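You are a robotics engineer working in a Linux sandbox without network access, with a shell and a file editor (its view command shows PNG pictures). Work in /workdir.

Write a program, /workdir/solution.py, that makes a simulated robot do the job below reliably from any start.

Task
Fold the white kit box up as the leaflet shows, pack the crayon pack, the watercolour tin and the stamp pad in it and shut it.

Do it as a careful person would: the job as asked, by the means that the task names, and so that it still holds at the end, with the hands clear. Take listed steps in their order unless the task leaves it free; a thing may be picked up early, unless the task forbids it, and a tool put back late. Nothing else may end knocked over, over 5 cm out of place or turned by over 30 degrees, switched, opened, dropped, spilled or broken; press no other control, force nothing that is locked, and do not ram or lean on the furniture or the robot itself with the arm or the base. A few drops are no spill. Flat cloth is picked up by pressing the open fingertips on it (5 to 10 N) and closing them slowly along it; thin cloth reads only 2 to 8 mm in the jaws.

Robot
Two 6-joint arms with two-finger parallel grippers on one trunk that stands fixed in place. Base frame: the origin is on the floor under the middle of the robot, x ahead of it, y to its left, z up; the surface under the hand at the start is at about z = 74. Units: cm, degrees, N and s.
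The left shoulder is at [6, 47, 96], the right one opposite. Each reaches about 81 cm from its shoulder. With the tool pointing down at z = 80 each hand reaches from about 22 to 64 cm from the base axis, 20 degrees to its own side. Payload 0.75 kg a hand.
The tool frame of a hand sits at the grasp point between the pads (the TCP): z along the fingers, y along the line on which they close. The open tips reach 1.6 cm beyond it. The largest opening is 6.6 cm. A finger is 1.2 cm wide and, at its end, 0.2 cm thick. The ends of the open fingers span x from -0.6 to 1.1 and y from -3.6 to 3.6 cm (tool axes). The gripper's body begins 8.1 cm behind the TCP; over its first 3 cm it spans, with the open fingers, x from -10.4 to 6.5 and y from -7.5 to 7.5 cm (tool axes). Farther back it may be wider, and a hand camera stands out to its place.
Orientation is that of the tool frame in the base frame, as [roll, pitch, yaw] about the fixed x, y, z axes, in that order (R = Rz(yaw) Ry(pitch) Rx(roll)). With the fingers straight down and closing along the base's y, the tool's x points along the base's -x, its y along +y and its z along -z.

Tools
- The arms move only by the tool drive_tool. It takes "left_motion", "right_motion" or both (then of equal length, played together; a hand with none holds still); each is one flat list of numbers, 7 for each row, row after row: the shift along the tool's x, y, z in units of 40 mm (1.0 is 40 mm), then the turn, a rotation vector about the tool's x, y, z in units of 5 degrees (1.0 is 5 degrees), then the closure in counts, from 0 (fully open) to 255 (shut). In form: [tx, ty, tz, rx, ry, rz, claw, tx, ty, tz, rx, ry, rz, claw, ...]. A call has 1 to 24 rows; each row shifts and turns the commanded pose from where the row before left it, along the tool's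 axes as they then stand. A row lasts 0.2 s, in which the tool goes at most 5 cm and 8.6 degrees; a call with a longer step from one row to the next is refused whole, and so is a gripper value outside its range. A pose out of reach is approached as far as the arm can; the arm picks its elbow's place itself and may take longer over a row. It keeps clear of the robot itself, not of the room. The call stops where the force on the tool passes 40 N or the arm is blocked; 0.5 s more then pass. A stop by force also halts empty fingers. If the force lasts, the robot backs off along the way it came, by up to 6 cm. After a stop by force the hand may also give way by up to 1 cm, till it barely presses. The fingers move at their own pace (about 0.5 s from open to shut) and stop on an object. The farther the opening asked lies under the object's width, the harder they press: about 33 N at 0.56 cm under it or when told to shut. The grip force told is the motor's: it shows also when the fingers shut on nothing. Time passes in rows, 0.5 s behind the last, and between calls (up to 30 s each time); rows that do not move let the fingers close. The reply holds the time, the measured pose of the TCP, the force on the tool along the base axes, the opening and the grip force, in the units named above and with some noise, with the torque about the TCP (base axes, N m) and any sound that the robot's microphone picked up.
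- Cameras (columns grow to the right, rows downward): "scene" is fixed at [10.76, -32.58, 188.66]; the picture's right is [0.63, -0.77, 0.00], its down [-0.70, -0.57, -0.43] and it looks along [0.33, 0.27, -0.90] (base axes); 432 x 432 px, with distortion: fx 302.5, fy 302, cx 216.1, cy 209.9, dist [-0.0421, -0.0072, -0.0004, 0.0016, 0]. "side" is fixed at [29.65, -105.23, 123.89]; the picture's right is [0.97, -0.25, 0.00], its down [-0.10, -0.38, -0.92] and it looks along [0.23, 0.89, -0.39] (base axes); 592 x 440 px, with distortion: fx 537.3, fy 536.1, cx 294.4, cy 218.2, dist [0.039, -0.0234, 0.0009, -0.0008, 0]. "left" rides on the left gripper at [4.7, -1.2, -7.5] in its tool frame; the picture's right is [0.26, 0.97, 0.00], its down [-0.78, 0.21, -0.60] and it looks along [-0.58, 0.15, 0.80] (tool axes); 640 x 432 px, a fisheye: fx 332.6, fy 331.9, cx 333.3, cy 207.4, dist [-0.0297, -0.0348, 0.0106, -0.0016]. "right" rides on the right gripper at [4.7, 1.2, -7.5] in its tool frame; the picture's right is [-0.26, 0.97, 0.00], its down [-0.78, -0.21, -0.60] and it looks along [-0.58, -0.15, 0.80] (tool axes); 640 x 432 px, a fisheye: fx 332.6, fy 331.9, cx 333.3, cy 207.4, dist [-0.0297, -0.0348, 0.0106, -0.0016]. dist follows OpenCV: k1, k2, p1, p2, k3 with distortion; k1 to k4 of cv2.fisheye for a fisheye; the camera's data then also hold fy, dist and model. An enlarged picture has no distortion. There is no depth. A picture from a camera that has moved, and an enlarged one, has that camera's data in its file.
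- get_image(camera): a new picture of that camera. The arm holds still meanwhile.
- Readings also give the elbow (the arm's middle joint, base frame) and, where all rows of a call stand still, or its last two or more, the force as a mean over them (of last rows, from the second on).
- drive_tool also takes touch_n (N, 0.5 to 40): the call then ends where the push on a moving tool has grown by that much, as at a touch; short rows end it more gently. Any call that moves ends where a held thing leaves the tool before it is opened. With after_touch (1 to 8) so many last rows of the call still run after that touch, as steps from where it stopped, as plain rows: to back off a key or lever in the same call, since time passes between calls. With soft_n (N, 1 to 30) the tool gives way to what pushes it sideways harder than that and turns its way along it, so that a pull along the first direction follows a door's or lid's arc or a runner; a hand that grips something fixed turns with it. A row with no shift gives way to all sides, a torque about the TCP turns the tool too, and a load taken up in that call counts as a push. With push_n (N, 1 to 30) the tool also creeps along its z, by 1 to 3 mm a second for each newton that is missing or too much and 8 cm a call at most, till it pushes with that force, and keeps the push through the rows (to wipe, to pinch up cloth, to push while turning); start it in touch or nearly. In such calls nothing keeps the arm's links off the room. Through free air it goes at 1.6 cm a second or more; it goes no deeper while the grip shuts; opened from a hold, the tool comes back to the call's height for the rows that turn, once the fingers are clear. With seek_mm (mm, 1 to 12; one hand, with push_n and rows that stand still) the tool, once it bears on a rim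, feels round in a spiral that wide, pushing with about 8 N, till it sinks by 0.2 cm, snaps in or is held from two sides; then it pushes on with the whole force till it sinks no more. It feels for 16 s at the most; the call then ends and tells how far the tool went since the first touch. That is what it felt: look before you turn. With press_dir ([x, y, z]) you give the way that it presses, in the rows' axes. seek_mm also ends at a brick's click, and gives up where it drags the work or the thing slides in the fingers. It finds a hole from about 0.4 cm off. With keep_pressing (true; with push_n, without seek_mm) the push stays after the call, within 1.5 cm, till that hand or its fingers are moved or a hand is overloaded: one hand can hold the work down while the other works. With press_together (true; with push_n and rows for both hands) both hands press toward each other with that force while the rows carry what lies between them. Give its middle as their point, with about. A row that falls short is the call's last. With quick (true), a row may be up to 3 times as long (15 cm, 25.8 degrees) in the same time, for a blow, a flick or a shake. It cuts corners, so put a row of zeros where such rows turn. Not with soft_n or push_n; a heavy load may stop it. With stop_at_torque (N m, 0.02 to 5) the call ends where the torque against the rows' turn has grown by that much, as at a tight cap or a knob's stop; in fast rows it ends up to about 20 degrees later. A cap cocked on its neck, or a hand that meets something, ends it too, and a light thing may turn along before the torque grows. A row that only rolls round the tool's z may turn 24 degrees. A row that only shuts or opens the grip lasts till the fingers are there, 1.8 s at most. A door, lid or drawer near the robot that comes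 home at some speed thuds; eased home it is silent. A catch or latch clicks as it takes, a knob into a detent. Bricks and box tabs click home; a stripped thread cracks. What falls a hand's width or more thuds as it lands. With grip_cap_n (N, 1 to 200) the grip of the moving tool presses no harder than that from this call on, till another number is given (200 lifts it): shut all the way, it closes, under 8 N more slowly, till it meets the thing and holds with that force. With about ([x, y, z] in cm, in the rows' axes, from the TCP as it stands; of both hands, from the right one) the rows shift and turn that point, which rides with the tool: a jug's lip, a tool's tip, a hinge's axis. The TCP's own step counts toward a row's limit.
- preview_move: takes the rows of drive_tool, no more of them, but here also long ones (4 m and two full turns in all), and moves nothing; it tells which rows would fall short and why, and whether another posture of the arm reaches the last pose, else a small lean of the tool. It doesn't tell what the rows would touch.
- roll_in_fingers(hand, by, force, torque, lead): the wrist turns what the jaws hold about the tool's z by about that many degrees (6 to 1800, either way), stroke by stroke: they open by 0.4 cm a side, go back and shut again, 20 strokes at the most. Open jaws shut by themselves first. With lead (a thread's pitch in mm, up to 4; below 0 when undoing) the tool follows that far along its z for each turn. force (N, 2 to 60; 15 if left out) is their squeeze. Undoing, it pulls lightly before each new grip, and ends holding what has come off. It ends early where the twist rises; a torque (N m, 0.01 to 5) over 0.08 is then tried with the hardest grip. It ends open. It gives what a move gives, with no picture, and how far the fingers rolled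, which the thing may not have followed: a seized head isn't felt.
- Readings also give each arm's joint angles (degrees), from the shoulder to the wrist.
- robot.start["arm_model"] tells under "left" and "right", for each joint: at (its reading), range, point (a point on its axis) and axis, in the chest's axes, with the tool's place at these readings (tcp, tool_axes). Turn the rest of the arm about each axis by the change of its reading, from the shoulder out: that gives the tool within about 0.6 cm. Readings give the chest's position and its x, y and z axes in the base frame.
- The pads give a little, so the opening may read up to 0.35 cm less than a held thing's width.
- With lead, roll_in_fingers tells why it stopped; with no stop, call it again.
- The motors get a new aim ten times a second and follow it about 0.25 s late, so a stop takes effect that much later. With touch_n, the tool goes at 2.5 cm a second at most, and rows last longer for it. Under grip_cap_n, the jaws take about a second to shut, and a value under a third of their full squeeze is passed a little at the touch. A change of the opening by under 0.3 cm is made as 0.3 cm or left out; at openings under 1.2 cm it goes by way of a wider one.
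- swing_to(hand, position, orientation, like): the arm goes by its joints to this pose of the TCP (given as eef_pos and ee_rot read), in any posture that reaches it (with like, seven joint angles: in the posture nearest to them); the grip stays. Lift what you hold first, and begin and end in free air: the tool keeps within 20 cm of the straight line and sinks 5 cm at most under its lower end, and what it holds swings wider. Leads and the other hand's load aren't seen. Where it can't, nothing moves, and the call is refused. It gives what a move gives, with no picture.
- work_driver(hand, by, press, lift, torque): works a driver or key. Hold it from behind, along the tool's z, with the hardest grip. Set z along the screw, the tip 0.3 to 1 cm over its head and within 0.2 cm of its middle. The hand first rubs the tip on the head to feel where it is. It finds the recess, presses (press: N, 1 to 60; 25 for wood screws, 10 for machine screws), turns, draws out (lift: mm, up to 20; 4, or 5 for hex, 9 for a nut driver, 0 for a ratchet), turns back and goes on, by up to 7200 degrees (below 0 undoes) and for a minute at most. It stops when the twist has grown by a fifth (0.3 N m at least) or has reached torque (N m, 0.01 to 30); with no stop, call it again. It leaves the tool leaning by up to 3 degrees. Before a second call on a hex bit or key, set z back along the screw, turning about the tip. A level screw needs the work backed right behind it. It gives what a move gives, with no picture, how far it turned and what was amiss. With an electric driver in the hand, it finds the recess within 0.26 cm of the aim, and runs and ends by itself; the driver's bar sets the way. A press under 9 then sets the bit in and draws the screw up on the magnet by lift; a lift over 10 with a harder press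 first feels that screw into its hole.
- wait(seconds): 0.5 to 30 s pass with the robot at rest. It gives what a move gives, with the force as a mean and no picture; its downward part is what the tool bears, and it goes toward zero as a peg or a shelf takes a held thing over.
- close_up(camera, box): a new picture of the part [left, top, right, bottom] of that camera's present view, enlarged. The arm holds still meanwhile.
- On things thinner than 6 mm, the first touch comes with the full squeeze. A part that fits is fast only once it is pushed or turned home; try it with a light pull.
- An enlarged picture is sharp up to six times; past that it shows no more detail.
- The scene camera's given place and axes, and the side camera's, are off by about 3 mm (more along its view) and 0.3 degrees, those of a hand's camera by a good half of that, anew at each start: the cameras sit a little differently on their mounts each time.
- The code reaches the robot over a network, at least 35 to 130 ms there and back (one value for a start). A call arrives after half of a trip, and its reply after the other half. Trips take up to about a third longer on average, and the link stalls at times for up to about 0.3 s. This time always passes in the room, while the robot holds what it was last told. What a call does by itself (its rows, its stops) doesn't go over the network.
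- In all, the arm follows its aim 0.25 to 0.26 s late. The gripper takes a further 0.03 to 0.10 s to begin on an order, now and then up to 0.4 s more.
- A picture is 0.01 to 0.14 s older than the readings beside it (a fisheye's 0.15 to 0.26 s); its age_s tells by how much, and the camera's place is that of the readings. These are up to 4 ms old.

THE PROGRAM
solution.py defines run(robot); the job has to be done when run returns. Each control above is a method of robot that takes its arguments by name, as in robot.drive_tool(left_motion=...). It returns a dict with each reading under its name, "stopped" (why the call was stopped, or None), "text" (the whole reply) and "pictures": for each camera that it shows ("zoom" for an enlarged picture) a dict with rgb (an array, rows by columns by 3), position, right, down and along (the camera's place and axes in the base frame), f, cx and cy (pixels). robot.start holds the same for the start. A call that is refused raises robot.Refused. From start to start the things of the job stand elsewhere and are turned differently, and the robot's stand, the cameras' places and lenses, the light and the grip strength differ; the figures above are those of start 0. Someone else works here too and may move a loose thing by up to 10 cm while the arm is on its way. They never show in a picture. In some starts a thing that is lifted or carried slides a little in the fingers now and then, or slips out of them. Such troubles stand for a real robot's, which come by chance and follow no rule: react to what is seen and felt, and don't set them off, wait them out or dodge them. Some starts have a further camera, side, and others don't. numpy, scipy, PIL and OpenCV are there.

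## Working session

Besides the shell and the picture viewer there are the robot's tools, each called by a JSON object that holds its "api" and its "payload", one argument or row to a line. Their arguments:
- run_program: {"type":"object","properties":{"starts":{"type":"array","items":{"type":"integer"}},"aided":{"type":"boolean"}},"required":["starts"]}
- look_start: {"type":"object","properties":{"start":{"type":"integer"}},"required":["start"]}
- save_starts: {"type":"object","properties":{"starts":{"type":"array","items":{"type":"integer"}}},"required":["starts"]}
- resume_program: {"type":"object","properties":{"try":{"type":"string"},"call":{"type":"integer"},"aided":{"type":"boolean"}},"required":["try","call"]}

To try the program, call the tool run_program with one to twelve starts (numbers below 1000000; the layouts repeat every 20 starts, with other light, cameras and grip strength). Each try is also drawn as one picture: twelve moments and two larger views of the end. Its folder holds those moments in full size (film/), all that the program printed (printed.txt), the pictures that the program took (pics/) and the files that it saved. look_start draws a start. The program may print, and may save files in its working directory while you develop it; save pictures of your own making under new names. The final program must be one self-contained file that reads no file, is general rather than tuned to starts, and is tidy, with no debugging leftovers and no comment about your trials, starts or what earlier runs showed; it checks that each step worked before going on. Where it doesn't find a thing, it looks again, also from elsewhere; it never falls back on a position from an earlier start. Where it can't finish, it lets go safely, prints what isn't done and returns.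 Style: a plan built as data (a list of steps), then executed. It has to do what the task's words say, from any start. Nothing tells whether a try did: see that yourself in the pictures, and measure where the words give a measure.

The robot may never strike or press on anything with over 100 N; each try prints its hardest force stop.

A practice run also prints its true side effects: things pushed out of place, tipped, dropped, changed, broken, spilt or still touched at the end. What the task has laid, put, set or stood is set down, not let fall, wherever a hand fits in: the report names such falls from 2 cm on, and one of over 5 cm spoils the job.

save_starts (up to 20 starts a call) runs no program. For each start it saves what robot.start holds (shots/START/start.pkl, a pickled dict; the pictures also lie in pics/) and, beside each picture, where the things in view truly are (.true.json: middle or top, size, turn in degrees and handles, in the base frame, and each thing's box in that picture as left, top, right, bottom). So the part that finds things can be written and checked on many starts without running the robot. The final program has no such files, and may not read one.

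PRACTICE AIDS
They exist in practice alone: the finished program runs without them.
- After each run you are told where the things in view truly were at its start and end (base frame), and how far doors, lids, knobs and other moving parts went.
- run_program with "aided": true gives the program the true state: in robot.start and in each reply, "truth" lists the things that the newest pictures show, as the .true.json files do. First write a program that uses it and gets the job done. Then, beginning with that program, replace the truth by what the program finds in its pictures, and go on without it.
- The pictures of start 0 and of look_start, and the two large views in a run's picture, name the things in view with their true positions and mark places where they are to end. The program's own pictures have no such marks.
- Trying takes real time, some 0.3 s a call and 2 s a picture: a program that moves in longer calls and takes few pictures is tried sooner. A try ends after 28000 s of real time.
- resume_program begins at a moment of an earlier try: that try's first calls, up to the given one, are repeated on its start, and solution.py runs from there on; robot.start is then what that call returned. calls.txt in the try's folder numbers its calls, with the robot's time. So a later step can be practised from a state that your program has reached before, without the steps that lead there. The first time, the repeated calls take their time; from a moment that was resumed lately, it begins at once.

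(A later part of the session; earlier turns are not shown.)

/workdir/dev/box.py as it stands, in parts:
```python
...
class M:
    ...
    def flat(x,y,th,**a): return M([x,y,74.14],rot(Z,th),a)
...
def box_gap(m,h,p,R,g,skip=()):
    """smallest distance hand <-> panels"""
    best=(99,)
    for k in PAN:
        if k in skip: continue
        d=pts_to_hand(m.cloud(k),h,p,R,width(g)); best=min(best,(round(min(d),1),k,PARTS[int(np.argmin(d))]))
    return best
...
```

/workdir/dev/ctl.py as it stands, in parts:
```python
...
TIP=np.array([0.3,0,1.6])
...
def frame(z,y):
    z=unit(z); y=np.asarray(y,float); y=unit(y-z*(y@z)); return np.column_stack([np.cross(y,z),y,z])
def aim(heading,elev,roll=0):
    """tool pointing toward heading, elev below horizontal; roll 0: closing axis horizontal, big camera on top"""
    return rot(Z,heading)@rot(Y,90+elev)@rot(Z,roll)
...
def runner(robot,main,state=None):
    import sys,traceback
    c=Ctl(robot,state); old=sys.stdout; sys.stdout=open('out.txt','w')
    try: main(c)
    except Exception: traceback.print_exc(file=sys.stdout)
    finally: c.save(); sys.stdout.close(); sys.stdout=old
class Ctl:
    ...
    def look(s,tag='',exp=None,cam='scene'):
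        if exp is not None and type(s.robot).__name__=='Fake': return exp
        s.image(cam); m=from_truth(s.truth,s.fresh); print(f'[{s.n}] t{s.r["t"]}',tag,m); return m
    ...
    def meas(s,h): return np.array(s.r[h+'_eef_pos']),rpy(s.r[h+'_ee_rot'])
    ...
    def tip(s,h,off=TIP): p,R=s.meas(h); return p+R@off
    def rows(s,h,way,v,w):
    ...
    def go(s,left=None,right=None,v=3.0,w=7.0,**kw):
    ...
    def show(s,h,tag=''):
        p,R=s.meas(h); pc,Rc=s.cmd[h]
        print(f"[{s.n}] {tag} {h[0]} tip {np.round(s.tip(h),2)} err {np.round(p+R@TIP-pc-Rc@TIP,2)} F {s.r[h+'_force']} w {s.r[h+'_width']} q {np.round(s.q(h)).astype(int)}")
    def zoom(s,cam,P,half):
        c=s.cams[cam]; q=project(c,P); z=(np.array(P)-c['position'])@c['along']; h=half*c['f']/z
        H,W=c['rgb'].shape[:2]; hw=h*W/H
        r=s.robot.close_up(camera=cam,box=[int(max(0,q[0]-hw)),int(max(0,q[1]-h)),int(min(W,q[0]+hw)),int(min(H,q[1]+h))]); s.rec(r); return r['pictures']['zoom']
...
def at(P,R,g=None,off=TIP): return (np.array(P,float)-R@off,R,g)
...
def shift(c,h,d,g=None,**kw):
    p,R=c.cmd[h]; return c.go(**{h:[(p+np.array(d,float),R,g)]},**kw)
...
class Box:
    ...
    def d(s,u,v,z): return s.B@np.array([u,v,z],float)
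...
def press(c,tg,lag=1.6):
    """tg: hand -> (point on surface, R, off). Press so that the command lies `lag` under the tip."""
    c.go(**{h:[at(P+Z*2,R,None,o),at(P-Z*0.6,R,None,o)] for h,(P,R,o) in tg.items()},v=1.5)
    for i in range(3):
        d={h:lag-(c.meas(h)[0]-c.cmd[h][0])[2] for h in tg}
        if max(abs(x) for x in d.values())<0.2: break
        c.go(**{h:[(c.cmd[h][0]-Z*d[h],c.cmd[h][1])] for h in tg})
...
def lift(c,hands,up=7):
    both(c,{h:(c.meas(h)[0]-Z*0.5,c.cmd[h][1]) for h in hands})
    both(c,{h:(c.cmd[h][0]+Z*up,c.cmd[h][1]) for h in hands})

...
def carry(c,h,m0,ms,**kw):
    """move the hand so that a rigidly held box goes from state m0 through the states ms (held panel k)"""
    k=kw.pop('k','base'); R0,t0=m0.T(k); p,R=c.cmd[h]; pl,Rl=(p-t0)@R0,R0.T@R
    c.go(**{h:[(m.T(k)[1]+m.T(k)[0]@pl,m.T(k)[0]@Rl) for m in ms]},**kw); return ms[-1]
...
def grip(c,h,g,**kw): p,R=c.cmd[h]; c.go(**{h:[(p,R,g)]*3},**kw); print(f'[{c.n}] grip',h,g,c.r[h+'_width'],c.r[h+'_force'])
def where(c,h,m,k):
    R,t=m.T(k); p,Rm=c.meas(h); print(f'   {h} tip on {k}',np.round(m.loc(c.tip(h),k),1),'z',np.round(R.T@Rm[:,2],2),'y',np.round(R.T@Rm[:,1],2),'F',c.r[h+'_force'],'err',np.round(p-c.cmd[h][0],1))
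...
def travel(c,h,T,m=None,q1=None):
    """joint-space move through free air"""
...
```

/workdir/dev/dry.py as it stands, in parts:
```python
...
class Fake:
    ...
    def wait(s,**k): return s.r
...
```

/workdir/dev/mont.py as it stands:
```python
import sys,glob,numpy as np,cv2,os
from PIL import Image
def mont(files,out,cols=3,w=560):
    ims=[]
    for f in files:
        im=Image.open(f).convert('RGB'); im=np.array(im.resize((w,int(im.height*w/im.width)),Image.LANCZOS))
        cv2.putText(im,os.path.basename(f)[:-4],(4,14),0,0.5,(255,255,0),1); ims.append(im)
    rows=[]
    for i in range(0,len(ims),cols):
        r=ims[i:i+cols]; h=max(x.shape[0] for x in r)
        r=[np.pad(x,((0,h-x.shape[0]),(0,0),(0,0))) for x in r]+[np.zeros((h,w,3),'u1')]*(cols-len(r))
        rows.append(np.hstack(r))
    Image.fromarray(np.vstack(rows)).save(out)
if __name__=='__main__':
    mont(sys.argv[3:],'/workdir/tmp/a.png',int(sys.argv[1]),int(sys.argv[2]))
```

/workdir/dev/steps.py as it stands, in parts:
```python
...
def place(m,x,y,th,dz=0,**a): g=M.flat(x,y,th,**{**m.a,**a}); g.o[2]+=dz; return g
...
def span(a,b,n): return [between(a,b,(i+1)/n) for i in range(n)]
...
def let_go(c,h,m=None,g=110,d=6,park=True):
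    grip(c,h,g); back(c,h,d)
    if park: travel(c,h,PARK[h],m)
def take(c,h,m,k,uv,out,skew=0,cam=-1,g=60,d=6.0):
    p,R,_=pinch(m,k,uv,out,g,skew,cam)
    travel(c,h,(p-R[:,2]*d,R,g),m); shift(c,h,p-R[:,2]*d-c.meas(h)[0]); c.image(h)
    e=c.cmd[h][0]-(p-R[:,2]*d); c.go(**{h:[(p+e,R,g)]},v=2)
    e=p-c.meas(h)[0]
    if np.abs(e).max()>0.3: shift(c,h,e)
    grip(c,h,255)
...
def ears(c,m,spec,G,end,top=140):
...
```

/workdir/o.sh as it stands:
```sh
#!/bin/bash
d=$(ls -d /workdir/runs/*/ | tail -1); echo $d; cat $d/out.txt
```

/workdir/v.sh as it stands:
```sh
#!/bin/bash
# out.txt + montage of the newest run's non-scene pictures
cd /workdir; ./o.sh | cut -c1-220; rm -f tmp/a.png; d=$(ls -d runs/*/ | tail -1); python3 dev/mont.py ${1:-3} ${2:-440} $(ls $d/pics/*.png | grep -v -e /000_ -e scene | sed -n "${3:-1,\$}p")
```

View /workdir/tmp/a.png

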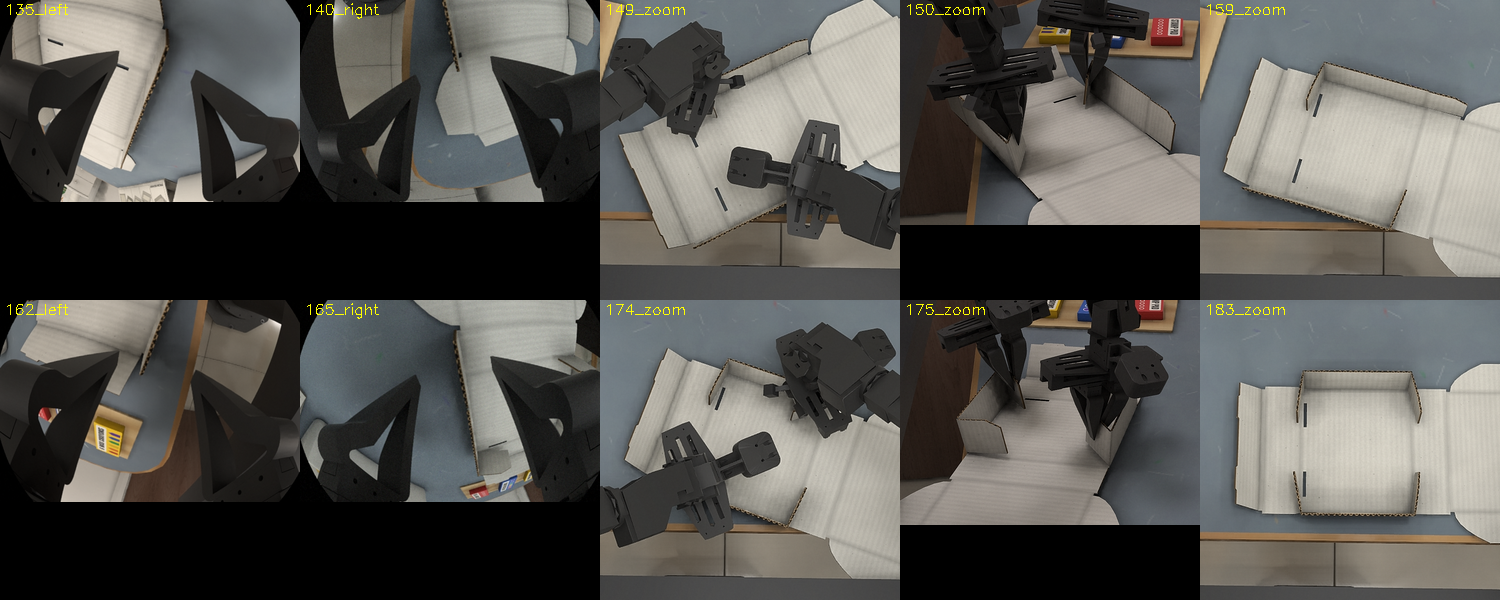

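```bash
cd /workdir
cat >> dev/steps.py <<'EOF'
def hold(c,m,uv=(0,-3)):
    R=aim(m.th+75,64,180); P=m(*uv,0.15)
    travel(c,'right',at(P+Z*9,R,255),m); press(c,{'right':(P,R,TIP)},lag=1.25); c.show('right')
def straddle(m,e,w,v,z,u=0):
    zt=m.d(0,-np.cos(np.radians(e)),-np.sin(np.radians(e))); n=m.d(0,-np.sin(np.radians(e)),np.cos(np.radians(e)))
    return at(m(u,v,z)+n*w/2,frame(zt,-n),255*(1-w/6.6))
def front(c,m):
    hold(c,m); m=c.look('held',m)
    take(c,'left',m,'inner',(0,16),(0,1)); m1=c.look('handle',m); where(c,'left',m1,'inner')
    m=carry(c,'left',m,span(m,m.w(front=45,inner=45),4),k='inner',v=2,w=6); c.look('45',m)
    m=carry(c,'left',m,span(m,m.w(front=88,inner=15),4),k='inner',v=2,w=6); c.wait(2); m1=c.look('88',m); where(c,'left',m1,'inner'); c.zoom('side',m(0,8,4),10)
    let_go(c,'left',park=False,d=5); m=c.look('rest',m.w(front=52,inner=40)); c.zoom('side',m(0,8,4),10); return m
def roll(c,m):
    T=straddle(m,40,6.6,17,3.2); travel(c,'left',T,m); shift(c,'left',T[0]-c.meas('left')[0]); e=c.cmd['left'][0]-T[0]
    for a in[(40,6.6,12,3.2),(40,6.6,9.3,3.2),(65,5,9.2,3.1),(90,3.4,9,2.6),(90,2,8.7,2)]:
        p,R,g=straddle(m,*a); c.go(left=[(p+e,R,g)],v=1.5,w=5); m1=c.look(str(a),m); where(c,'left',m1,'base'); c.zoom('side',m(0,8,4),10)
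    lift(c,['right'],10); grip(c,'left',255); m=c.look('squeezed',m); c.zoom('side',m(0,8,4),10)
    let_go(c,'left',park=False,g=120); m=c.look('rest',m);  c.zoom('side',m(0,8,4),10); return m
EOF
cat > solution.py <<'EOF'
import sys; sys.path.insert(0,'/workdir/dev')
from steps import *
def run(robot): runner(robot,main,('/workdir/runs/042_start4',151))
def main(c):
    m=c.look('',M.flat(38,-5.9,0,N=80,F=80,top=5,inner=50,Nf=80,Nb=80,Ff=80,Fb=80))
    m=front(c,m); m=roll(c,m)
EOF
V=1 python3 dev/dry.py runs/042_start4 151 | cut -c1-200 | tail -50
```

```text
[155]  r tip [38.   -8.9  74.42] err [0.   0.   1.25] F [0, 0, np.int64(10)] w 0.0 q [ 44  37 105  42  19 111]
[160] grip left 255 0.0 [0, 0, 0]
   left tip on inner [ 0. 16. -0.] z [ 0. -1. -0.] y [-0.  0. -1.] F [0, 0, 0] err [0. 0. 0.]
Traceback (most recent call last):
  File "/workdir/dev/ctl.py", line 15, in runner
    try: main(c)
         ~~~~^^^
  File "/workdir/solution.py", line 6, in main
    m=front(c,m); m=roll(c,m)
  File "/workdir/dev/steps.py", line 78, in front
    m=carry(c,'left',m,span(m,m.w(front=88,inner=15),4),k='inner',v=2,w=6); c.wait(2); m1=c.look('88',m); where(c,'left',m1,'inner'); c.zoom('side',m(0,8,4),10)
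  File "/workdir/dev/ctl.py", line 203, in carry
    c.go(**{h:[(m.T(k)[1]+m.T(k)[0]@pl,m.T(k)[0]@Rl) for m in ms]},**kw); return ms[-1]
    ~~~~^^^^^^^^^^^^^^^^^^^^^^^^^^^^^^^^^^^^^^^^^^^^^^^^^^^^^^^^^^^^^^^^
  File "/workdir/dev/ctl.py", line 72, in go
    if q1 is None or (q1<LO).any() or (q1>HI).any() or np.abs(q1-q).max()>45: raise RuntimeError(f'path {h} {np.round(p1,1)} {np.round(q)} -> {q1}')
                                                                              ^^^^^^^^^^^^^^^^^^^^^^^^^^^^^^^^^^^^^^^^^^^^^^^^^^^^^^^^^^^^^^^^^^^^^^
RuntimeError: path left [38.3  1.3 83.4] [57. 61. 34. -8. 98. 57.] -> None
```

```bash
cd /workdir && cat >> dev/steps.py <<'EOF'
def slide(c,m,G,h='right',k='N',cam=-1):
    s=1 if k=='F' else -1
    take(c,h,m,k,(12*s,0),(s,0),cam=cam)
    m=carry(c,h,m,span(m,place(m,*G,0.1),6),k=k,v=2.5,w=6); let_go(c,h,m,park=False); return c.look('slid',m)
EOF
sed -i 's/m=front(c,m); m=roll/m=slide(c,m,(36.5,0.5,10)); m=front(c,m); m=roll/' solution.py
V=1 python3 dev/dry.py runs/042_start4 151 | cut -c1-200 | tail -50
```

```text
[156] grip right 255 0.0 [0, 0, 0]
[158] grip right 110 3.752941176470588 [0, 0, 0]
[163]  r tip [37.02 -2.45 74.42] err [ 0.   -0.    1.25] F [0, 0, np.int64(10)] w 0.0 q [ 49  43  92  34  27 116]
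[168] grip left 255 0.0 [0, 0, 0]
   left tip on inner [ 0. 16. -0.] z [-0. -1.  0.] y [ 0.  0. -1.] F [0, 0, 0] err [0. 0. 0.]
   left tip on inner [-0. 16.  0.] z [ 0. -1.  0.] y [-0. -0. -1.] F [0, 0, 0] err [ 0. -0.  0.]
[173] grip left 110 3.752941176470588 [0, 0, 0]
   left tip on base [0.  9.9 5.7] z [-0.   -0.77 -0.64] y [-0.    0.64 -0.77] F [0, 0, 0] err [ 0. -0.  0.]
   left tip on base [-0.   7.2  5.7] z [-0.   -0.77 -0.64] y [-0.    0.64 -0.77] F [0, 0, 0] err [ 0. -0.  0.]
   left tip on base [0.  6.9 4.2] z [-0.   -0.42 -0.91] y [ 0.    0.91 -0.42] F [0, 0, 0] err [ 0. -0.  0.]
   left tip on base [-0.   7.3  2.6] z [-0. -0. -1.] y [ 0.  1. -0.] F [0, 0, 0] err [ 0. -0.  0.]
   left tip on base [-0.   7.7  2. ] z [-0. -0. -1.] y [ 0.  1. -0.] F [0, 0, 0] err [ 0. -0.  0.]
[190] grip left 255 0.0 [0, 0, 0]
[192] grip left 120 3.4941176470588236 [0, 0, 0]
```

{"api": "resume_program", "payload": {
  "try": "runs/042_start4",
  "call": 151,
  "aided": true
}}

```text
start 4: the program ran to its end; ended at 301 s after 59 calls; force stops 1, the hardest at 40 N; side effects: none; picture: runs/043_start4/film.png
truly, at the start (base frame, cm): white kit box middle [39.1, -1.5, 74.1], turned -159.0 degrees; crayon pack middle [36.7, 34.2, 75.4], turned -100.0 degrees; white kit box inside top [39.1, -1.6, 74.3], turned -159.0 degrees; watercolour tin middle [45.7, 32.1, 75.4], turned -105.0 degrees; stamp pad middle [54.6, 29.9, 75.5], turned -99.0 degrees; white kit box right front ear middle [24.0, 4.3, 74.1], turned to -0.0 degrees (shut 90.0, open 0.0); white kit box right side middle [27.8, -5.8, 74.1], turned to 0.0 degrees (shut 90.0, open 0.0); white kit box front wall middle [35.2, 8.6, 74.1], turned to -0.0 degrees (shut 90.0, open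 0.0); white kit box wall top middle [34.2, 11.4, 74.1], turned to -0.0 degrees (shut 90.0, open 0.0); white kit box inner wall middle [33.1, 14.2, 74.1], turned to -0.0 degrees (shut 90.0, open 0.0); white kit box right back ear middle [31.6, -15.8, 74.1], turned to 0.0 degrees (shut 90.0, open 0.0); white kit box back wall middle [42.9, -11.6, 74.1], turned to -0.0 degrees (shut 90.0, open 0.0); white kit box left front ear middle [46.5, 12.9, 74.1], turned to -0.0 degrees (shut 90.0, open 0.0); white kit box left side middle [50.3, 2.8, 74.1], turned to 0.0 degrees (shut 90.0, open 0.0); goods board middle [45.7, 32.1, 74.3], turned -103.0 degrees; white kit box left back ear middle [54.2, -7.2, 74.1], turned to 0.0 degrees (shut 90.0, open 0.0)
truly, at the end (base frame, cm): white kit box middle [41.0, -8.4, 74.2], turned -164.0 degrees; crayon pack middle [36.7, 34.2, 75.4], turned -100.0 degrees; white kit box inside top [41.1, -8.5, 74.3], turned -164.0 degrees; watercolour tin middle [45.7, 32.1, 75.4], turned -105.0 degrees; stamp pad middle [54.6, 29.9, 75.5], turned -99.0 degrees; white kit box inner wall middle [37.9, 2.1, 81.4], turned to 51.2 degrees (shut 90.0, open 0.0); white kit box front wall middle [38.3, 1.0, 76.3], turned to 52.4 degrees (shut 90.0, open 0.0); white kit box right front ear middle [32.0, -2.4, 77.2], turned to 80.1 degrees (shut 90.0, open 0.0); white kit box wall top middle [37.7, 2.7, 78.6], turned to 5.0 degrees (shut 90.0, open 0.0); white kit box right side middle [31.6, -11.1, 76.8], turned to 80.3 degrees (shut 90.0, open 0.0); white kit box left front ear middle [45.5, 1.5, 77.3], turned to 82.3 degrees (shut 90.0, open 0.0); white kit box left side middle [50.5, -5.6, 76.8], turned to 78.9 degrees (shut 90.0, open 0.0);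 white kit box right back ear middle [36.6, -18.2, 77.3], turned to 82.0 degrees (shut 90.0, open 0.0); white kit box left back ear middle [50.2, -14.5, 77.3], turned to 77.2 degrees (shut 90.0, open 0.0); white kit box back wall middle [44.1, -18.8, 74.2], turned to -0.0 degrees (shut 90.0, open 0.0); white kit box lid middle [47.0, -28.6, 74.1], turned to 0.0 degrees (shut 90.0, open 0.0)
truly, parts that move: white kit box right front ear turns from 90 (shut) to 0 (open) degrees: -0 at the start, -4.9 to 138.1 on the way, 80.1 at the end; white kit box right side turns from 90 (shut) to 0 (open) degrees: 0 at the start, 0 to 84.4 on the way, 80.3 at the end; white kit box front wall turns from 90 (shut) to 0 (open) degrees: -0 at the start, -0 to 93.7 on the way, 52.4 at the end; white kit box wall top turns from 90 (shut) to 0 (open) degrees: -0 at the start, -0 to 14.8 on the way, 5 at the end; white kit box inner wall turns from 90 (shut) to 0 (open) degrees: -0 at the start, -0 to 83.1 on the way, 51.2 at the end; white kit box right back ear turns from 90 (shut) to 0 (open) degrees: 0 at the start, -0.9 to 144.1 on the way, 82 at the end; white kit box back wall turns from 90 (shut) to 0 (open) degrees: -0 at the start, -1.5 to 0.1 on the way, -0 at the end; white kit box left front ear turns from 90 (shut) to 0 (open) degrees: -0 at the start, -1.1 to 143.4 on the way, 82.3 at the end
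```

```bash
cd /workdir && ./v.sh 4 370 '3,$'
```

```text
/workdir/runs/043_start4/
[152] t236.2  o [38.  -5.9 74.2] th 0.2 up [0. 0.] Nf=79 N=80 front=1 top=5 inner=50 Nb=83 Ff=82 F=79 Fb=78 Nw=1
[158] grip right 255 0.19 [1.1, 1.5, 3.6]
  CLOSE room 159 right (np.float64(0.0), 'platform')
  CLOSE room 160 right (np.float64(0.0), 'platform')
[160] grip right 110 3.78 [-2.8, -7.8, 2.3]
[162] t248.2 slid o [37.1  0.8 74.2] th 14.0 up [-0. -0.] Nf=79 N=78 front=1 top=5 inner=50 Nb=83 Ff=82 F=79 Fb=78 Nw=1
[165]  r tip [38.   -1.69 75.07] err [0.14 0.45 1.35] F [-1.2, -2.2, 7.4] w 0.0 q [ 48  43  88  34  32 113]
[166] t258.1 held o [37.2  0.8 74.1] th 14.0 up [-0.  0.] Nf=79 N=78 top=5 inner=50 Nb=83 Ff=82 F=79 Fb=78 Nw=1
[172] grip left 255 0.19 [-4.6, 3.2, 5.9]
[173] t265.9 handle o [37.2  0.9 74.1] th 14.0 up [-0. -0.] Nf=79 N=78 inner=55 Nb=83 Ff=82 F=79 Fb=78 Nw=1
   left tip on inner [-0.  15.9  0.3] z [ 0.   -1.   -0.01] y [ 0.02  0.01 -1.  ] F [-4.6, 3.2, 5.9] err [0.1 0.2 0.2]
[175] t268.7 45 o [37.4  0.7 74.1] th 15.3 up [-0.  0.] Nf=79 N=78 front=34 top=7 inner=55 Nb=83 Ff=82 F=79 Fb=78 Nw=1
  CLOSE 176 (0.7, 'body', 'cam')
[178] t273.0 88 o [37.7 -0.1 74.1] th 15.8 up [0. 0.] Nf=85 N=76 front=75 top=3 inner=30 Nb=82 Ff=86 F=78 Fb=78 Nw=1
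   left tip on inner [ 0.4 16.  -0.3] z [ 0.02 -1.    0.02] y [ 0.04 -0.02 -1.  ] F [-6.5, 13.3, 9.3] err [0.5 0.7 0.4]
  CLOSE 180 (0.7, 'body', 'cam')
[180] grip left 110 3.81 [-6.1, 10.5, 1.0]
[182] t275.8 rest o [37.7 -0.1 74.1] th 15.8 up [0. 0.] Nf=79 N=76 front=39 top=5 inner=51 Nb=82 Ff=82 F=78 Fb=78 Nw=1
[188] t284.9 (40, 6.6, 12, 3.2) o [37.7 -0.  74.1] th 15.8 up [-0.  0.] Nf=82 N=75 front=67 top=7 inner=64 Nb=82 Ff=83 F=77 Fb=78 Nw=1
   left tip on base [-0.1 10.1  5.5] z [ 0.01 -0.76 -0.65] y [ 0.    0.65 -0.76] F [-4.2, 4.9, 3.8] err [0.2 0.4 0.1]
[191] t286.2 (40, 6.6, 9.3, 3.2) o [37.7 -0.  74.1] th 15.8 up [-0.  0.] Nf=86 N=75 front=77 top=9 inner=70 Nb=82 Ff=86 F=77 Fb=78 Nw=1
   left tip on base [-0.   7.5  5.5] z [ 0.01 -0.76 -0.65] y [ 0.    0.65 -0.76] F [-4.5, 5.8, 3.7] err [0.3 0.5 0.1]
[194] t288.8 (65, 5, 9.2, 3.1) o [37.7 -0.  74.1] th 15.8 up [-0.  0.] Nf=109 N=78 front=89 top=10 inner=82 Nb=82 Ff=104 F=78 Fb=78 Nw=1
   left tip on base [0.1 6.6 4.8] z [ 0.02 -0.45 -0.9 ] y [-0.    0.9  -0.45] F [-4.3, 4.2, 8.2] err [ 0.5 -0.1  1. ]
  CLOSE 196 (0.5, 'body', 'cam')
  STOP stopped in row 5 (left hand): the force on the tool passed its limit at 40 N (the readings are from after the stop); the commanded pose is now the measured one
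[197] t291.1 (90, 3.4, 9, 2.6) o [37.8 -0.1 74.1] th 15.7 up [-0. -0.] Nf=116 N=80 front=94 top=15 inner=77 Nb=82 Ff=110 F=80 Fb=78 Nw=1
   left tip on base [0.3 6.5 5.7] z [ 0.03 -0.05 -1.  ] y [ 0.    1.   -0.05] F [2.5, -4.2, 6.6] err [ 1.1 -1.2  0.3]
  CLOSE 199 (0.6, 'body', 'cam')
[200] t292.7 (90, 2, 8.7, 2) o [38.8 -2.  74.1] th 15.5 up [0. 0.] Nf=112 N=81 front=94 top=13 inner=80 Nb=82 Ff=111 F=81 Fb=77 Nw=1
   left tip on base [0.4 7.1 5.8] z [ 0.05 -0.12 -0.99] y [ 0.    0.99 -0.12] F [-11.3, 15.5, 27.4] err [ 1.9 -2.   4.1]
  CLOSE 202 (0.5, 'body', 'cam')
  CLOSE 203 (0.5, 'body', 'cam')
[204] grip left 255 0.0 [-3.6, 2.9, 6.5]
[205] t297.3 squeezed o [39.4 -3.3 74.1] th 15.9 up [-0.  0.] Nf=101 N=81 front=92 top=8 inner=64 Nb=82 Ff=100 F=81 Fb=77 Nw=1
[207] grip left 120 3.51 [2.4, -3.4, 2.9]
  CLOSE 208 (1.1, 'body', 'cam')
[209] t300.2 rest o [41.  -8.4 74.1] th 16.4 up [ 0. -0.] Nf=80 N=80 front=52 top=5 inner=51 Nb=82 Ff=82 F=79 Fb=77 Nw=1
```

View /workdir/tmp/a.png

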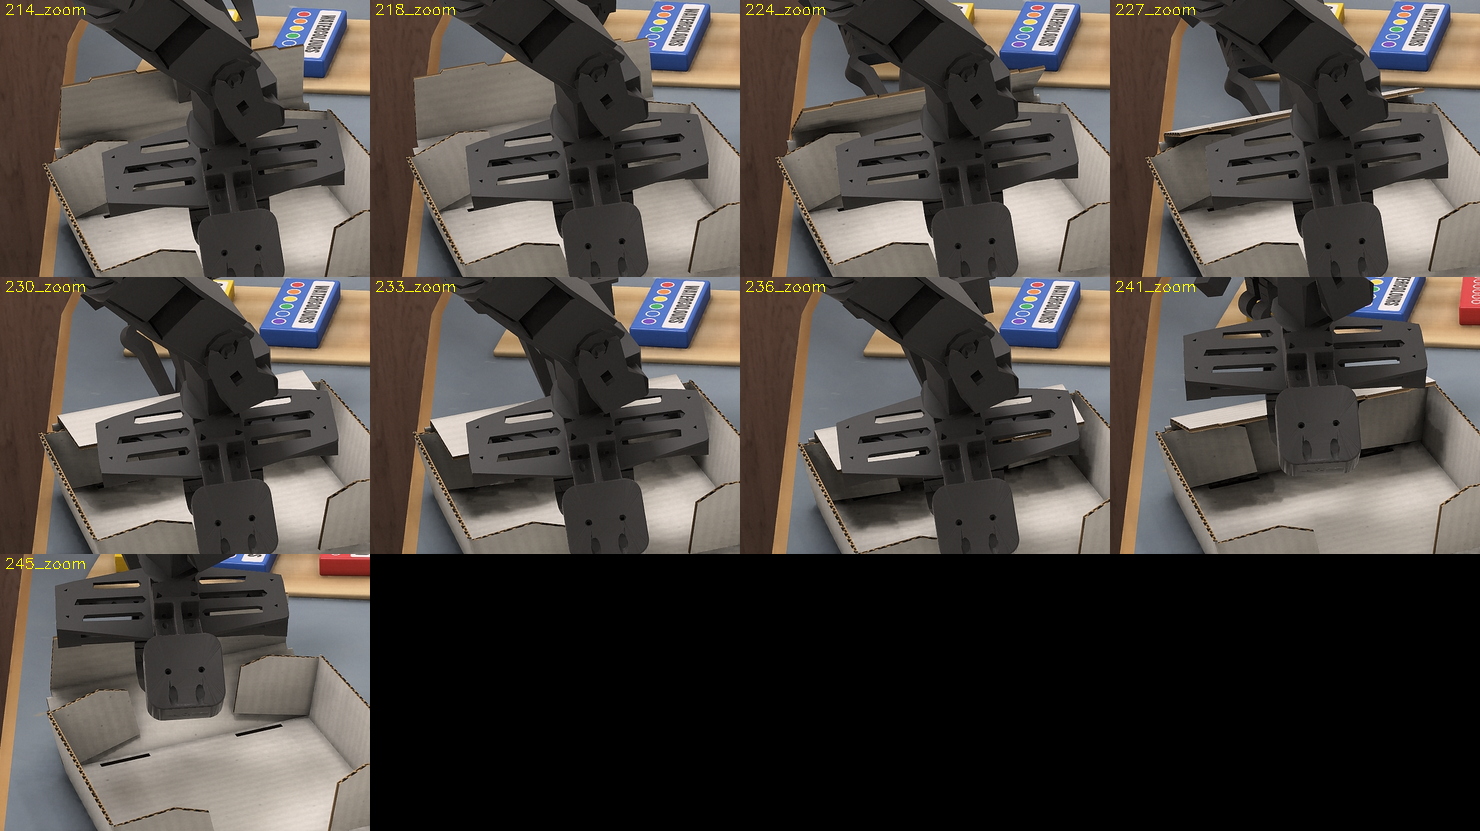

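```bash
cd /workdir
cat >> dev/steps.py <<'EOF'
def iron(c,h,m,k,way,**kw):
    """open out of the pinch and press the panel on with the outer fingertip; way: (panel angle, tool angle, opening)"""
    R0,t0=m.T(k); p,R=c.cmd[h]; Q=(p+R@TIP-t0)@R0; Rl=R0.T@R; rows=[]
    for a,b,w in way:
        Rb=m.w(**{k:b}).T(k)[0]; rows.append(at(m.w(**{k:a}).pt(k,*Q)+Rb[:,2]*w/2,Rb@Rl,255*(1-w/6.6)))
    c.go(**{h:rows},**kw)
def ramp(*keys,n=6): return [tuple(np.array(a)+(np.array(b)-np.array(a))*(i+1)/n) for a,b in zip(keys,keys[1:]) for i in range(n)]
EOF
cat > solution.py <<'EOF'
import sys; sys.path.insert(0,'/workdir/dev')
from steps import *
def run(robot): runner(robot,main,('/workdir/runs/041_start4',61))
def main(c):
    m=c.look('',M.flat(39,-17,0,N=90,top=5,inner=50)); where(c,'right',m,'N')
    m=M.flat(39,-17,0,N=90,top=5,inner=50); m.o[2]+=0.3; p,R=c.cmd['right']
    m=carry(c,'right',m,span(m,m.w(N=138),4),k='N',v=2.5,w=6); c.look('138',m); c.zoom('side',m(-6,0,3),10)
    R0,t0=m.T('N'); p,R=c.cmd['right']; Q=(p+R@TIP-t0)@R0; Rl=R0.T@R; print(Q)
    def pose(a,b,w,dz=0):
        Rb=m.w(N=b).T('N')[0]; return at(m.w(N=a).pt('N',*Q)+Rb[:,2]*w/2-Z*dz,Rb@Rl,255*(1-w/6.6))
    for seg in[((138,138,0.7),(140,110,4.4)),((140,110,4.4),(155,85,5)),((155,85,5),(175,80,5))]:
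        c.go(right=[pose(*x) for x in ramp(*seg)]); m1=c.look(str(seg[1]),m); where(c,'right',m1,'N'); c.zoom('side',m(-6,0,3),10)
    shift(c,'right',[0,0,-1.2]); m1=c.look('down',m); where(c,'right',m1,'N'); c.zoom('side',m(-6,0,3),10)
    c.go(right=[pose(140,85,5),pose(90,85,5,-1),pose(80,85,5,-8)]); c.look('rest',m); c.wait(3); c.look('rest',m); c.zoom('side',m(-6,0,3),10)
EOF
V=1 python3 dev/dry.py runs/041_start4 61 | cut -c1-200 | tail -50
```

```text
   right tip on N [-12.2   0.2  -0.5] z [ 0.99  0.11 -0.01] y [-0.02  0.06 -1.  ] F [0.6, 0.5, 2.9] err [0.3 0.8 1. ]
[-10.8422684   -0.61474628  -0.88326898]
   right tip on N [-11.9  -0.6   1.1] z [0.9  0.08 0.43] y [ 0.43  0.07 -0.9 ] F [0, 0, 0] err [0. 0. 0.]
   right tip on N [-13.   -0.6   1.1] z [0.63 0.08 0.77] y [ 0.77  0.07 -0.63] F [0, 0, 0] err [0. 0. 0.]
   right tip on N [-13.2  -0.6   1.5] z [0.56 0.08 0.82] y [ 0.82  0.07 -0.56] F [0, 0, 0] err [0. 0. 0.]
   right tip on N [-12.4  -0.6   2.4] z [0.56 0.08 0.82] y [ 0.82  0.07 -0.56] F [0, 0, 0] err [0. 0. 0.]
```

```bash
cd /workdir && cat > solution.py <<'EOF'
import sys; sys.path.insert(0,'/workdir/dev')
from steps import *
def run(robot): runner(robot,main,('/workdir/runs/041_start4',61))
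def main(c):
    m=M.flat(39,-17,0,N=90,top=5,inner=50); m.o[2]+=0.3
    m=carry(c,'right',m,span(m,m.w(N=138),4),k='N',v=2.5,w=6); m=c.look('138',m); c.zoom('side',m(-6,0,3),10)
    R0,t0=m.T('N'); p,R=c.meas('right'); Q=(p+R@TIP-t0)@R0; Rl=R0.T@c.cmd['right'][1]; print(Q); e=c.cmd['right'][0]+c.cmd['right'][1]@TIP-c.tip('right'); a0=m.a['N']
    def pose(a,b,w,dz=0):
        Rb=m.w(N=b).T('N')[0]; return at(m.w(N=a).pt('N',*Q)+Rb[:,2]*w/2-Z*dz+e,Rb@Rl,255*(1-w/6.6))
    for seg in[((a0,a0,0.7),(142,110,4.4)),((142,110,4.4),(155,85,5)),((155,85,5),(175,80,5))]:
        c.go(right=[pose(*x) for x in ramp(*seg)]); m1=c.look(str(seg[1]),m); where(c,'right',m1,'N'); c.zoom('side',m(-6,0,3),10)
    shift(c,'right',[0,0,-1.2]); m1=c.look('down',m); where(c,'right',m1,'N'); c.zoom('side',m(-6,0,3),10)
    c.go(right=[pose(140,85,5),pose(90,85,5,-1),pose(80,85,5,-8)]); c.look('rest',m); c.wait(3); c.look('rest',m); c.zoom('side',m(-6,0,3),10)
EOF
python3 dev/dry.py runs/041_start4 61 | cut -c1-200 | tail -50
```

```text
dry ok
```

{"api": "resume_program", "payload": {
  "try": "runs/041_start4",
  "call": 61,
  "aided": true
}}

```text
start 4: the program ran to its end; ended at 88 s after 20 calls; force stops 0; side effects: none; picture: runs/044_start4/film.png
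truly, at the start (base frame, cm): white kit box middle [39.1, -1.5, 74.1], turned -159.0 degrees; crayon pack middle [36.7, 34.2, 75.4], turned -100.0 degrees; white kit box inside top [39.1, -1.6, 74.3], turned -159.0 degrees; watercolour tin middle [45.7, 32.1, 75.4], turned -105.0 degrees; stamp pad middle [54.6, 29.9, 75.5], turned -99.0 degrees; white kit box right front ear middle [24.0, 4.3, 74.1], turned to -0.0 degrees (shut 90.0, open 0.0); white kit box right side middle [27.8, -5.8, 74.1], turned to 0.0 degrees (shut 90.0, open 0.0); white kit box front wall middle [35.2, 8.6, 74.1], turned to -0.0 degrees (shut 90.0, open 0.0); white kit box wall top middle [34.2, 11.4, 74.1], turned to -0.0 degrees (shut 90.0, open 0.0); white kit box inner wall middle [33.1, 14.2, 74.1], turned to -0.0 degrees (shut 90.0, open 0.0); white kit box right back ear middle [31.6, -15.8, 74.1], turned to 0.0 degrees (shut 90.0, open 0.0); white kit box back wall middle [42.9, -11.6, 74.1], turned to -0.0 degrees (shut 90.0, open 0.0); white kit box left front ear middle [46.5, 12.9, 74.1], turned to -0.0 degrees (shut 90.0, open 0.0); white kit box left side middle [50.3, 2.8, 74.1], turned to 0.0 degrees (shut 90.0, open 0.0); goods board middle [45.7, 32.1, 74.3], turned -103.0 degrees; white kit box left back ear middle [54.2, -7.2, 74.1], turned to 0.0 degrees (shut 90.0, open 0.0)
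truly, at the end (base frame, cm): white kit box middle [42.4, -17.5, 74.2], turned -180.0 degrees; crayon pack middle [36.7, 34.2, 75.4], turned -100.0 degrees; white kit box inside top [42.4, -17.6, 74.3], turned -180.0 degrees; watercolour tin middle [45.7, 32.1, 75.4], turned -105.0 degrees; stamp pad middle [54.6, 29.9, 75.5], turned -99.0 degrees; white kit box right side middle [32.0, -17.5, 76.6], turned to 68.8 degrees (shut 90.0, open 0.0); white kit box right back ear middle [32.0, -28.2, 76.6], turned to -1.3 degrees (shut 90.0, open 0.0); white kit box right front ear middle [32.0, -6.7, 76.6], turned to -1.3 degrees (shut 90.0, open 0.0); white kit box back wall middle [42.4, -28.3, 74.2], turned to -0.0 degrees (shut 90.0, open 0.0); white kit box front wall middle [42.4, -6.6, 74.2], turned to 0.3 degrees (shut 90.0, open 0.0); white kit box wall top middle [42.4, -3.7, 74.2], turned to 4.7 degrees (shut 90.0, open 0.0); white kit box inner wall middle [42.4, -1.8, 76.4], turned to 50.2 degrees (shut 90.0, open 0.0); white kit box right lid wing middle [31.4, -38.9, 74.2], turned to 0.2 degrees (shut 90.0, open 0.0); white kit box left side middle [54.5, -17.5, 74.2], turned to 1.1 degrees (shut 90.0, open 0.0); white kit box lid middle [42.4, -38.6, 74.1], turned to 0.0 degrees (shut 90.0, open 0.0); goods board middle [45.7, 32.1, 74.3], turned -103.0 degrees
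truly, parts that move: white kit box right front ear turns from 90 (shut) to 0 (open) degrees: -0 at the start, -2.8 to -0 on the way, -1.3 at the end; white kit box right side turns from 90 (shut) to 0 (open) degrees: 0 at the start, -1.8 to 136.1 on the way, 68.8 at the end; white kit box front wall turns from 90 (shut) to 0 (open) degrees: -0 at the start, -0.3 to 7.7 on the way, 0.3 at the end; white kit box wall top turns from 90 (shut) to 0 (open) degrees: -0 at the start, -0 to 15.6 on the way, 4.7 at the end; white kit box inner wall turns from 90 (shut) to 0 (open) degrees: -0 at the start, -0 to 90.4 on the way, 50.2 at the end; white kit box right back ear turns from 90 (shut) to 0 (open) degrees: 0 at the start, -1.3 to 2.3 on the way, -1.3 at the end; white kit box back wall turns from 90 (shut) to 0 (open) degrees: -0 at the start, -2 to 3.2 on the way, -0 at the end; white kit box left front ear turns from 90 (shut) to 0 (open) degrees: -0 at the start, -0 to 1.9 on the way, 1 at the end
```

```bash
cd /workdir && ./v.sh 3 370
```

```text
/workdir/runs/044_start4/
[63] t74.4 138 o [ 38.  -17.9  74.8] th 3.0 up [-1. -3.] Nf=-3 N=136 front=2 top=5 inner=51 back=-2 Ff=2 F=1 Fb=1 lid=-1
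[-11.77677606   0.99131848  -0.2634809 ]
[66] t76.6 (142, 110, 4.4) o [ 41.5 -17.4  74.2] th 0.4 up [ 0. -0.] Nf=-1 N=81 top=5 inner=50 Nb=-1 Ff=1 F=1 Fb=1
   right tip on N [-10.9   0.5   0.1] z [ 0.82  0.1  -0.56] y [-0.57  0.03 -0.82] F [1.6, 2.4, 7.5] err [-0.3  0.6  0.5]
[69] t78.9 (155, 85, 5) o [ 42.4 -17.5  74.2] th 0.0 up [0. 0.] Nf=-1 N=69 top=5 inner=50 Nb=-1 Ff=1 F=1 Fb=1
   right tip on N [-10.3   0.1   0.3] z [ 0.92  0.1  -0.37] y [-0.37  0.01 -0.93] F [4.9, 4.3, -3.8] err [-0.1  0.1 -0.5]
[72] t81.1 (175, 80, 5) o [ 42.4 -17.5  74.2] th 0.0 up [0. 0.] Nf=-1 N=69 top=5 inner=50 Nb=-1 Ff=1 F=1 Fb=1
   right tip on N [-9.8 -0.1  0.4] z [ 0.95  0.11 -0.29] y [-0.29  0.01 -0.96] F [5.1, 4.9, -4.6] err [-0.1 -0.  -0.4]
[75] t82.3 down o [ 42.4 -17.5  74.2] th 0.0 up [0. 0.] Nf=-1 N=69 top=5 inner=50 Nb=-1 Ff=1 F=1 Fb=1
   right tip on N [-9.7  0.4  0.7] z [ 0.96  0.13 -0.27] y [-0.27  0.01 -0.96] F [0.9, 0.5, 2.9] err [0.2 0.4 0.8]
[78] t84.2 rest o [ 42.4 -17.5  74.2] th 0.0 up [0. 0.] Nf=-1 N=69 top=5 inner=50 Nb=-1 Ff=1 F=1 Fb=1
[80] t88.0 rest o [ 42.4 -17.5  74.2] th 0.0 up [0. 0.] Nf=-1 N=69 top=5 inner=50 Nb=-1 Ff=1 F=1 Fb=1
```

View /workdir/tmp/a.png

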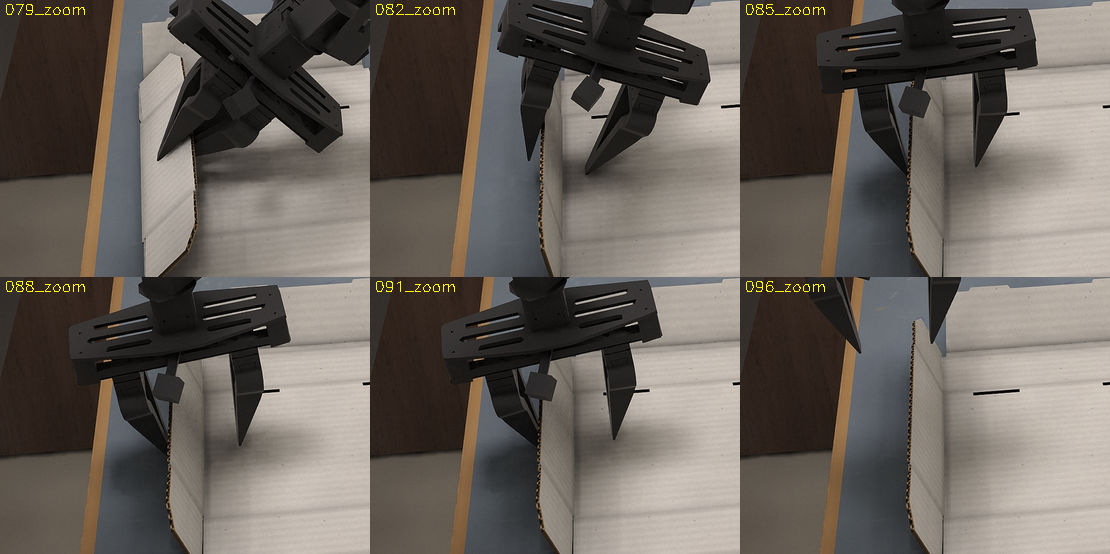

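```bash
cd /workdir
python3 - <<'EOF'
s=open('dev/steps.py').read()
s=s[:s.index('def iron(')]+'''def ramp(*keys,n=6): return [tuple(np.array(a)+(np.array(b)-np.array(a))*(i+1)/n) for a,b in zip(keys,keys[1:]) for i in range(n)]
def iron(c,m,k,v=-2.5,r=3.7,w=3.6,wait=0,top=178):
    s=1 if k=='F' else -1; R=aim(m.th+90,68,180); g=255*(1-w/6.6)
    def pose(a,up=0): return at(m.w(**{k:a}).pt(k,(9.4+r)*s,v,-0.2)-m.d(s*w/2,0,0)+Z*up,R,g)
    travel(c,'right',pose(60,5),m); c.go(right=[pose(60)]); shift(c,'right',pose(60)[0]-c.meas('right')[0]); e=(c.cmd['right'][0]-pose(60)[0])*[1,1,0]
    for A in([80,100,120,140],[155,top]):
        c.go(right=[(pose(a)[0]+e-Z*0.8*(a>140),R,g) for a in A],v=1.5); m1=c.look(f'iron {A[-1]}',m); c.show('right')
    c.zoom('side',m(0,0,3),13)
    if wait: c.wait(wait)
    c.go(right=[(pose(a,u)[0]+e,R,g) for a,u in((150,0),(120,0),(95,0),(95,6))],v=2); return c.look('rest',m)
def hold_left(c,m,uv=(0,4)):
    R=aim(m.th-90,60,0); P=m(*uv,0.15)
    travel(c,'left',at(P+Z*9,R,255),m); press(c,{'left':(P,R,TIP)},lag=1.25); c.show('left')
'''
open('dev/steps.py','w').write(s)
EOF
cat > solution.py <<'EOF'
import sys; sys.path.insert(0,'/workdir/dev')
from steps import *
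def run(robot): runner(robot,main,('/workdir/runs/041_start4',104))
def main(c):
    m=c.look('',M.flat(35.4,-5.7,19.6,N=78,F=78,top=5,inner=50))
    hold_left(c,m); print(box_gap(m,'left',*c.cmd['left'],255,skip=('base',))); m=c.look('held',m); m=iron(c,m,'N'); m=iron(c,m,'F',wait=3); c.wait(3); c.look('later',m)
    lift(c,['left'],10); c.look('end',m)
EOF
V=1 python3 dev/dry.py runs/041_start4 104 | cut -c1-200 | tail -50
```

```text
[107]  l tip [34.06 -1.93 74.48] err [-0.    0.    1.25] F [0, 0, np.int64(10)] w 0.0 q [ 58  44  92  23  16 -33]
(1.5, 'front', 'f-')
  CLOSE 112 (0.5, 'd405', 'cam')
[112]  r tip [31.63 -9.7  76.67] err [-0. -0. -0.] F [0, 0, 0] w 3.6 q [ 46  31 106  34  37  90]
  CLOSE 113 (0.6, 'd405', 'cam')
[113]  r tip [32.56 -9.37 74.39] err [-0.   -0.    0.72] F [0, 0, np.int64(10)] w 3.6 q [ 45  36 104  36  35  87]
[119]  r tip [40.85 -6.41 76.67] err [-0.  0. -0.] F [0, 0, 0] w 3.6 q [41 44 81 27 51 95]
[120]  r tip [39.92 -6.74 74.39] err [-0.    0.    0.72] F [0, 0, np.int64(10)] w 3.6 q [41 46 83 29 46 92]
```

```bash
cd /workdir && sed -i 's/def iron(c,m,k,v=-2.5/def iron(c,m,k,v=-3/; s/def hold_left(c,m,uv=(0,4))/def hold_left(c,m,uv=(0,5))/; s/R=aim(m.th+90,68,180)/R=aim(m.th+90,65,180)/' dev/steps.py && python3 dev/dry.py runs/041_start4 104 | cut -c1-200 | tail
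```

```text
dry ok
```

{"api": "resume_program", "payload": {
  "try": "runs/041_start4",
  "call": 104,
  "aided": true
}}

```text
start 4: the program ran to its end; ended at 190 s after 32 calls; force stops 1, the hardest at 44 N; side effects: none; picture: runs/045_start4/film.png
truly, at the start (base frame, cm): white kit box middle [39.1, -1.5, 74.1], turned -159.0 degrees; crayon pack middle [36.7, 34.2, 75.4], turned -100.0 degrees; white kit box inside top [39.1, -1.6, 74.3], turned -159.0 degrees; watercolour tin middle [45.7, 32.1, 75.4], turned -105.0 degrees; stamp pad middle [54.6, 29.9, 75.5], turned -99.0 degrees; white kit box right front ear middle [24.0, 4.3, 74.1], turned to -0.0 degrees (shut 90.0, open 0.0); white kit box right side middle [27.8, -5.8, 74.1], turned to 0.0 degrees (shut 90.0, open 0.0); white kit box front wall middle [35.2, 8.6, 74.1], turned to -0.0 degrees (shut 90.0, open 0.0); white kit box wall top middle [34.2, 11.4, 74.1], turned to -0.0 degrees (shut 90.0, open 0.0); white kit box inner wall middle [33.1, 14.2, 74.1], turned to -0.0 degrees (shut 90.0, open 0.0); white kit box right back ear middle [31.6, -15.8, 74.1], turned to 0.0 degrees (shut 90.0, open 0.0); white kit box back wall middle [42.9, -11.6, 74.1], turned to -0.0 degrees (shut 90.0, open 0.0); white kit box left front ear middle [46.5, 12.9, 74.1], turned to -0.0 degrees (shut 90.0, open 0.0); white kit box left side middle [50.3, 2.8, 74.1], turned to 0.0 degrees (shut 90.0, open 0.0); goods board middle [45.7, 32.1, 74.3], turned -103.0 degrees; white kit box left back ear middle [54.2, -7.2, 74.1], turned to 0.0 degrees (shut 90.0, open 0.0)
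truly, at the end (base frame, cm): white kit box middle [33.6, -6.2, 74.2], turned -164.0 degrees; crayon pack middle [36.7, 34.2, 75.4], turned -100.0 degrees; white kit box inside top [33.6, -6.3, 74.3], turned -164.0 degrees; watercolour tin middle [45.7, 32.1, 75.4], turned -105.0 degrees; stamp pad middle [54.6, 29.9, 75.5], turned -99.0 degrees; white kit box left side middle [43.1, -3.5, 76.8], turned to 78.4 degrees (shut 90.0, open 0.0); white kit box left back ear middle [46.1, -13.8, 76.7], turned to -1.1 degrees (shut 90.0, open 0.0); white kit box front wall middle [30.7, 4.3, 74.2], turned to 0.0 degrees (shut 90.0, open 0.0); white kit box left front ear middle [40.3, 6.9, 76.7], turned to -1.1 degrees (shut 90.0, open 0.0); white kit box inner wall middle [29.4, 8.9, 76.3], turned to 50.2 degrees (shut 90.0, open 0.0); white kit box wall top middle [29.9, 7.1, 74.2], turned to 4.6 degrees (shut 90.0, open 0.0); white kit box right side middle [24.1, -8.8, 76.8], turned to 81.2 degrees (shut 90.0, open 0.0); white kit box right front ear middle [21.0, 1.5, 76.7], turned to -4.3 degrees (shut 90.0, open 0.0); white kit box back wall middle [36.5, -16.6, 74.2], turned to -0.0 degrees (shut 90.0, open 0.0); white kit box left lid wing middle [49.9, -23.9, 74.2], turned to 0.4 degrees (shut 90.0, open 0.0); white kit box right back ear middle [26.8, -19.2, 76.7], turned to -4.2 degrees (shut 90.0, open 0.0)
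truly, parts that move: white kit box right front ear turns from 90 (shut) to 0 (open) degrees: -0 at the start, -18.5 to -0 on the way, -4.3 at the end; white kit box right side turns from 90 (shut) to 0 (open) degrees: 0 at the start, 0 to 142.6 on the way, 81.2 at the end; white kit box front wall turns from 90 (shut) to 0 (open) degrees: -0 at the start, -0 to 1 on the way, 0 at the end; white kit box wall top turns from 90 (shut) to 0 (open) degrees: -0 at the start, -0 to 4.8 on the way, 4.6 at the end; white kit box inner wall turns from 90 (shut) to 0 (open) degrees: -0 at the start, -0 to 50.5 on the way, 50.2 at the end; white kit box right back ear turns from 90 (shut) to 0 (open) degrees: 0 at the start, -18.5 to 0 on the way, -4.2 at the end; white kit box back wall turns from 90 (shut) to 0 (open) degrees: -0 at the start, -0.1 to 0.1 on the way, -0 at the end; white kit box left front ear turns from 90 (shut) to 0 (open) degrees: -0 at the start, -1.1 to -0 on the way, -1.1 at the end
```

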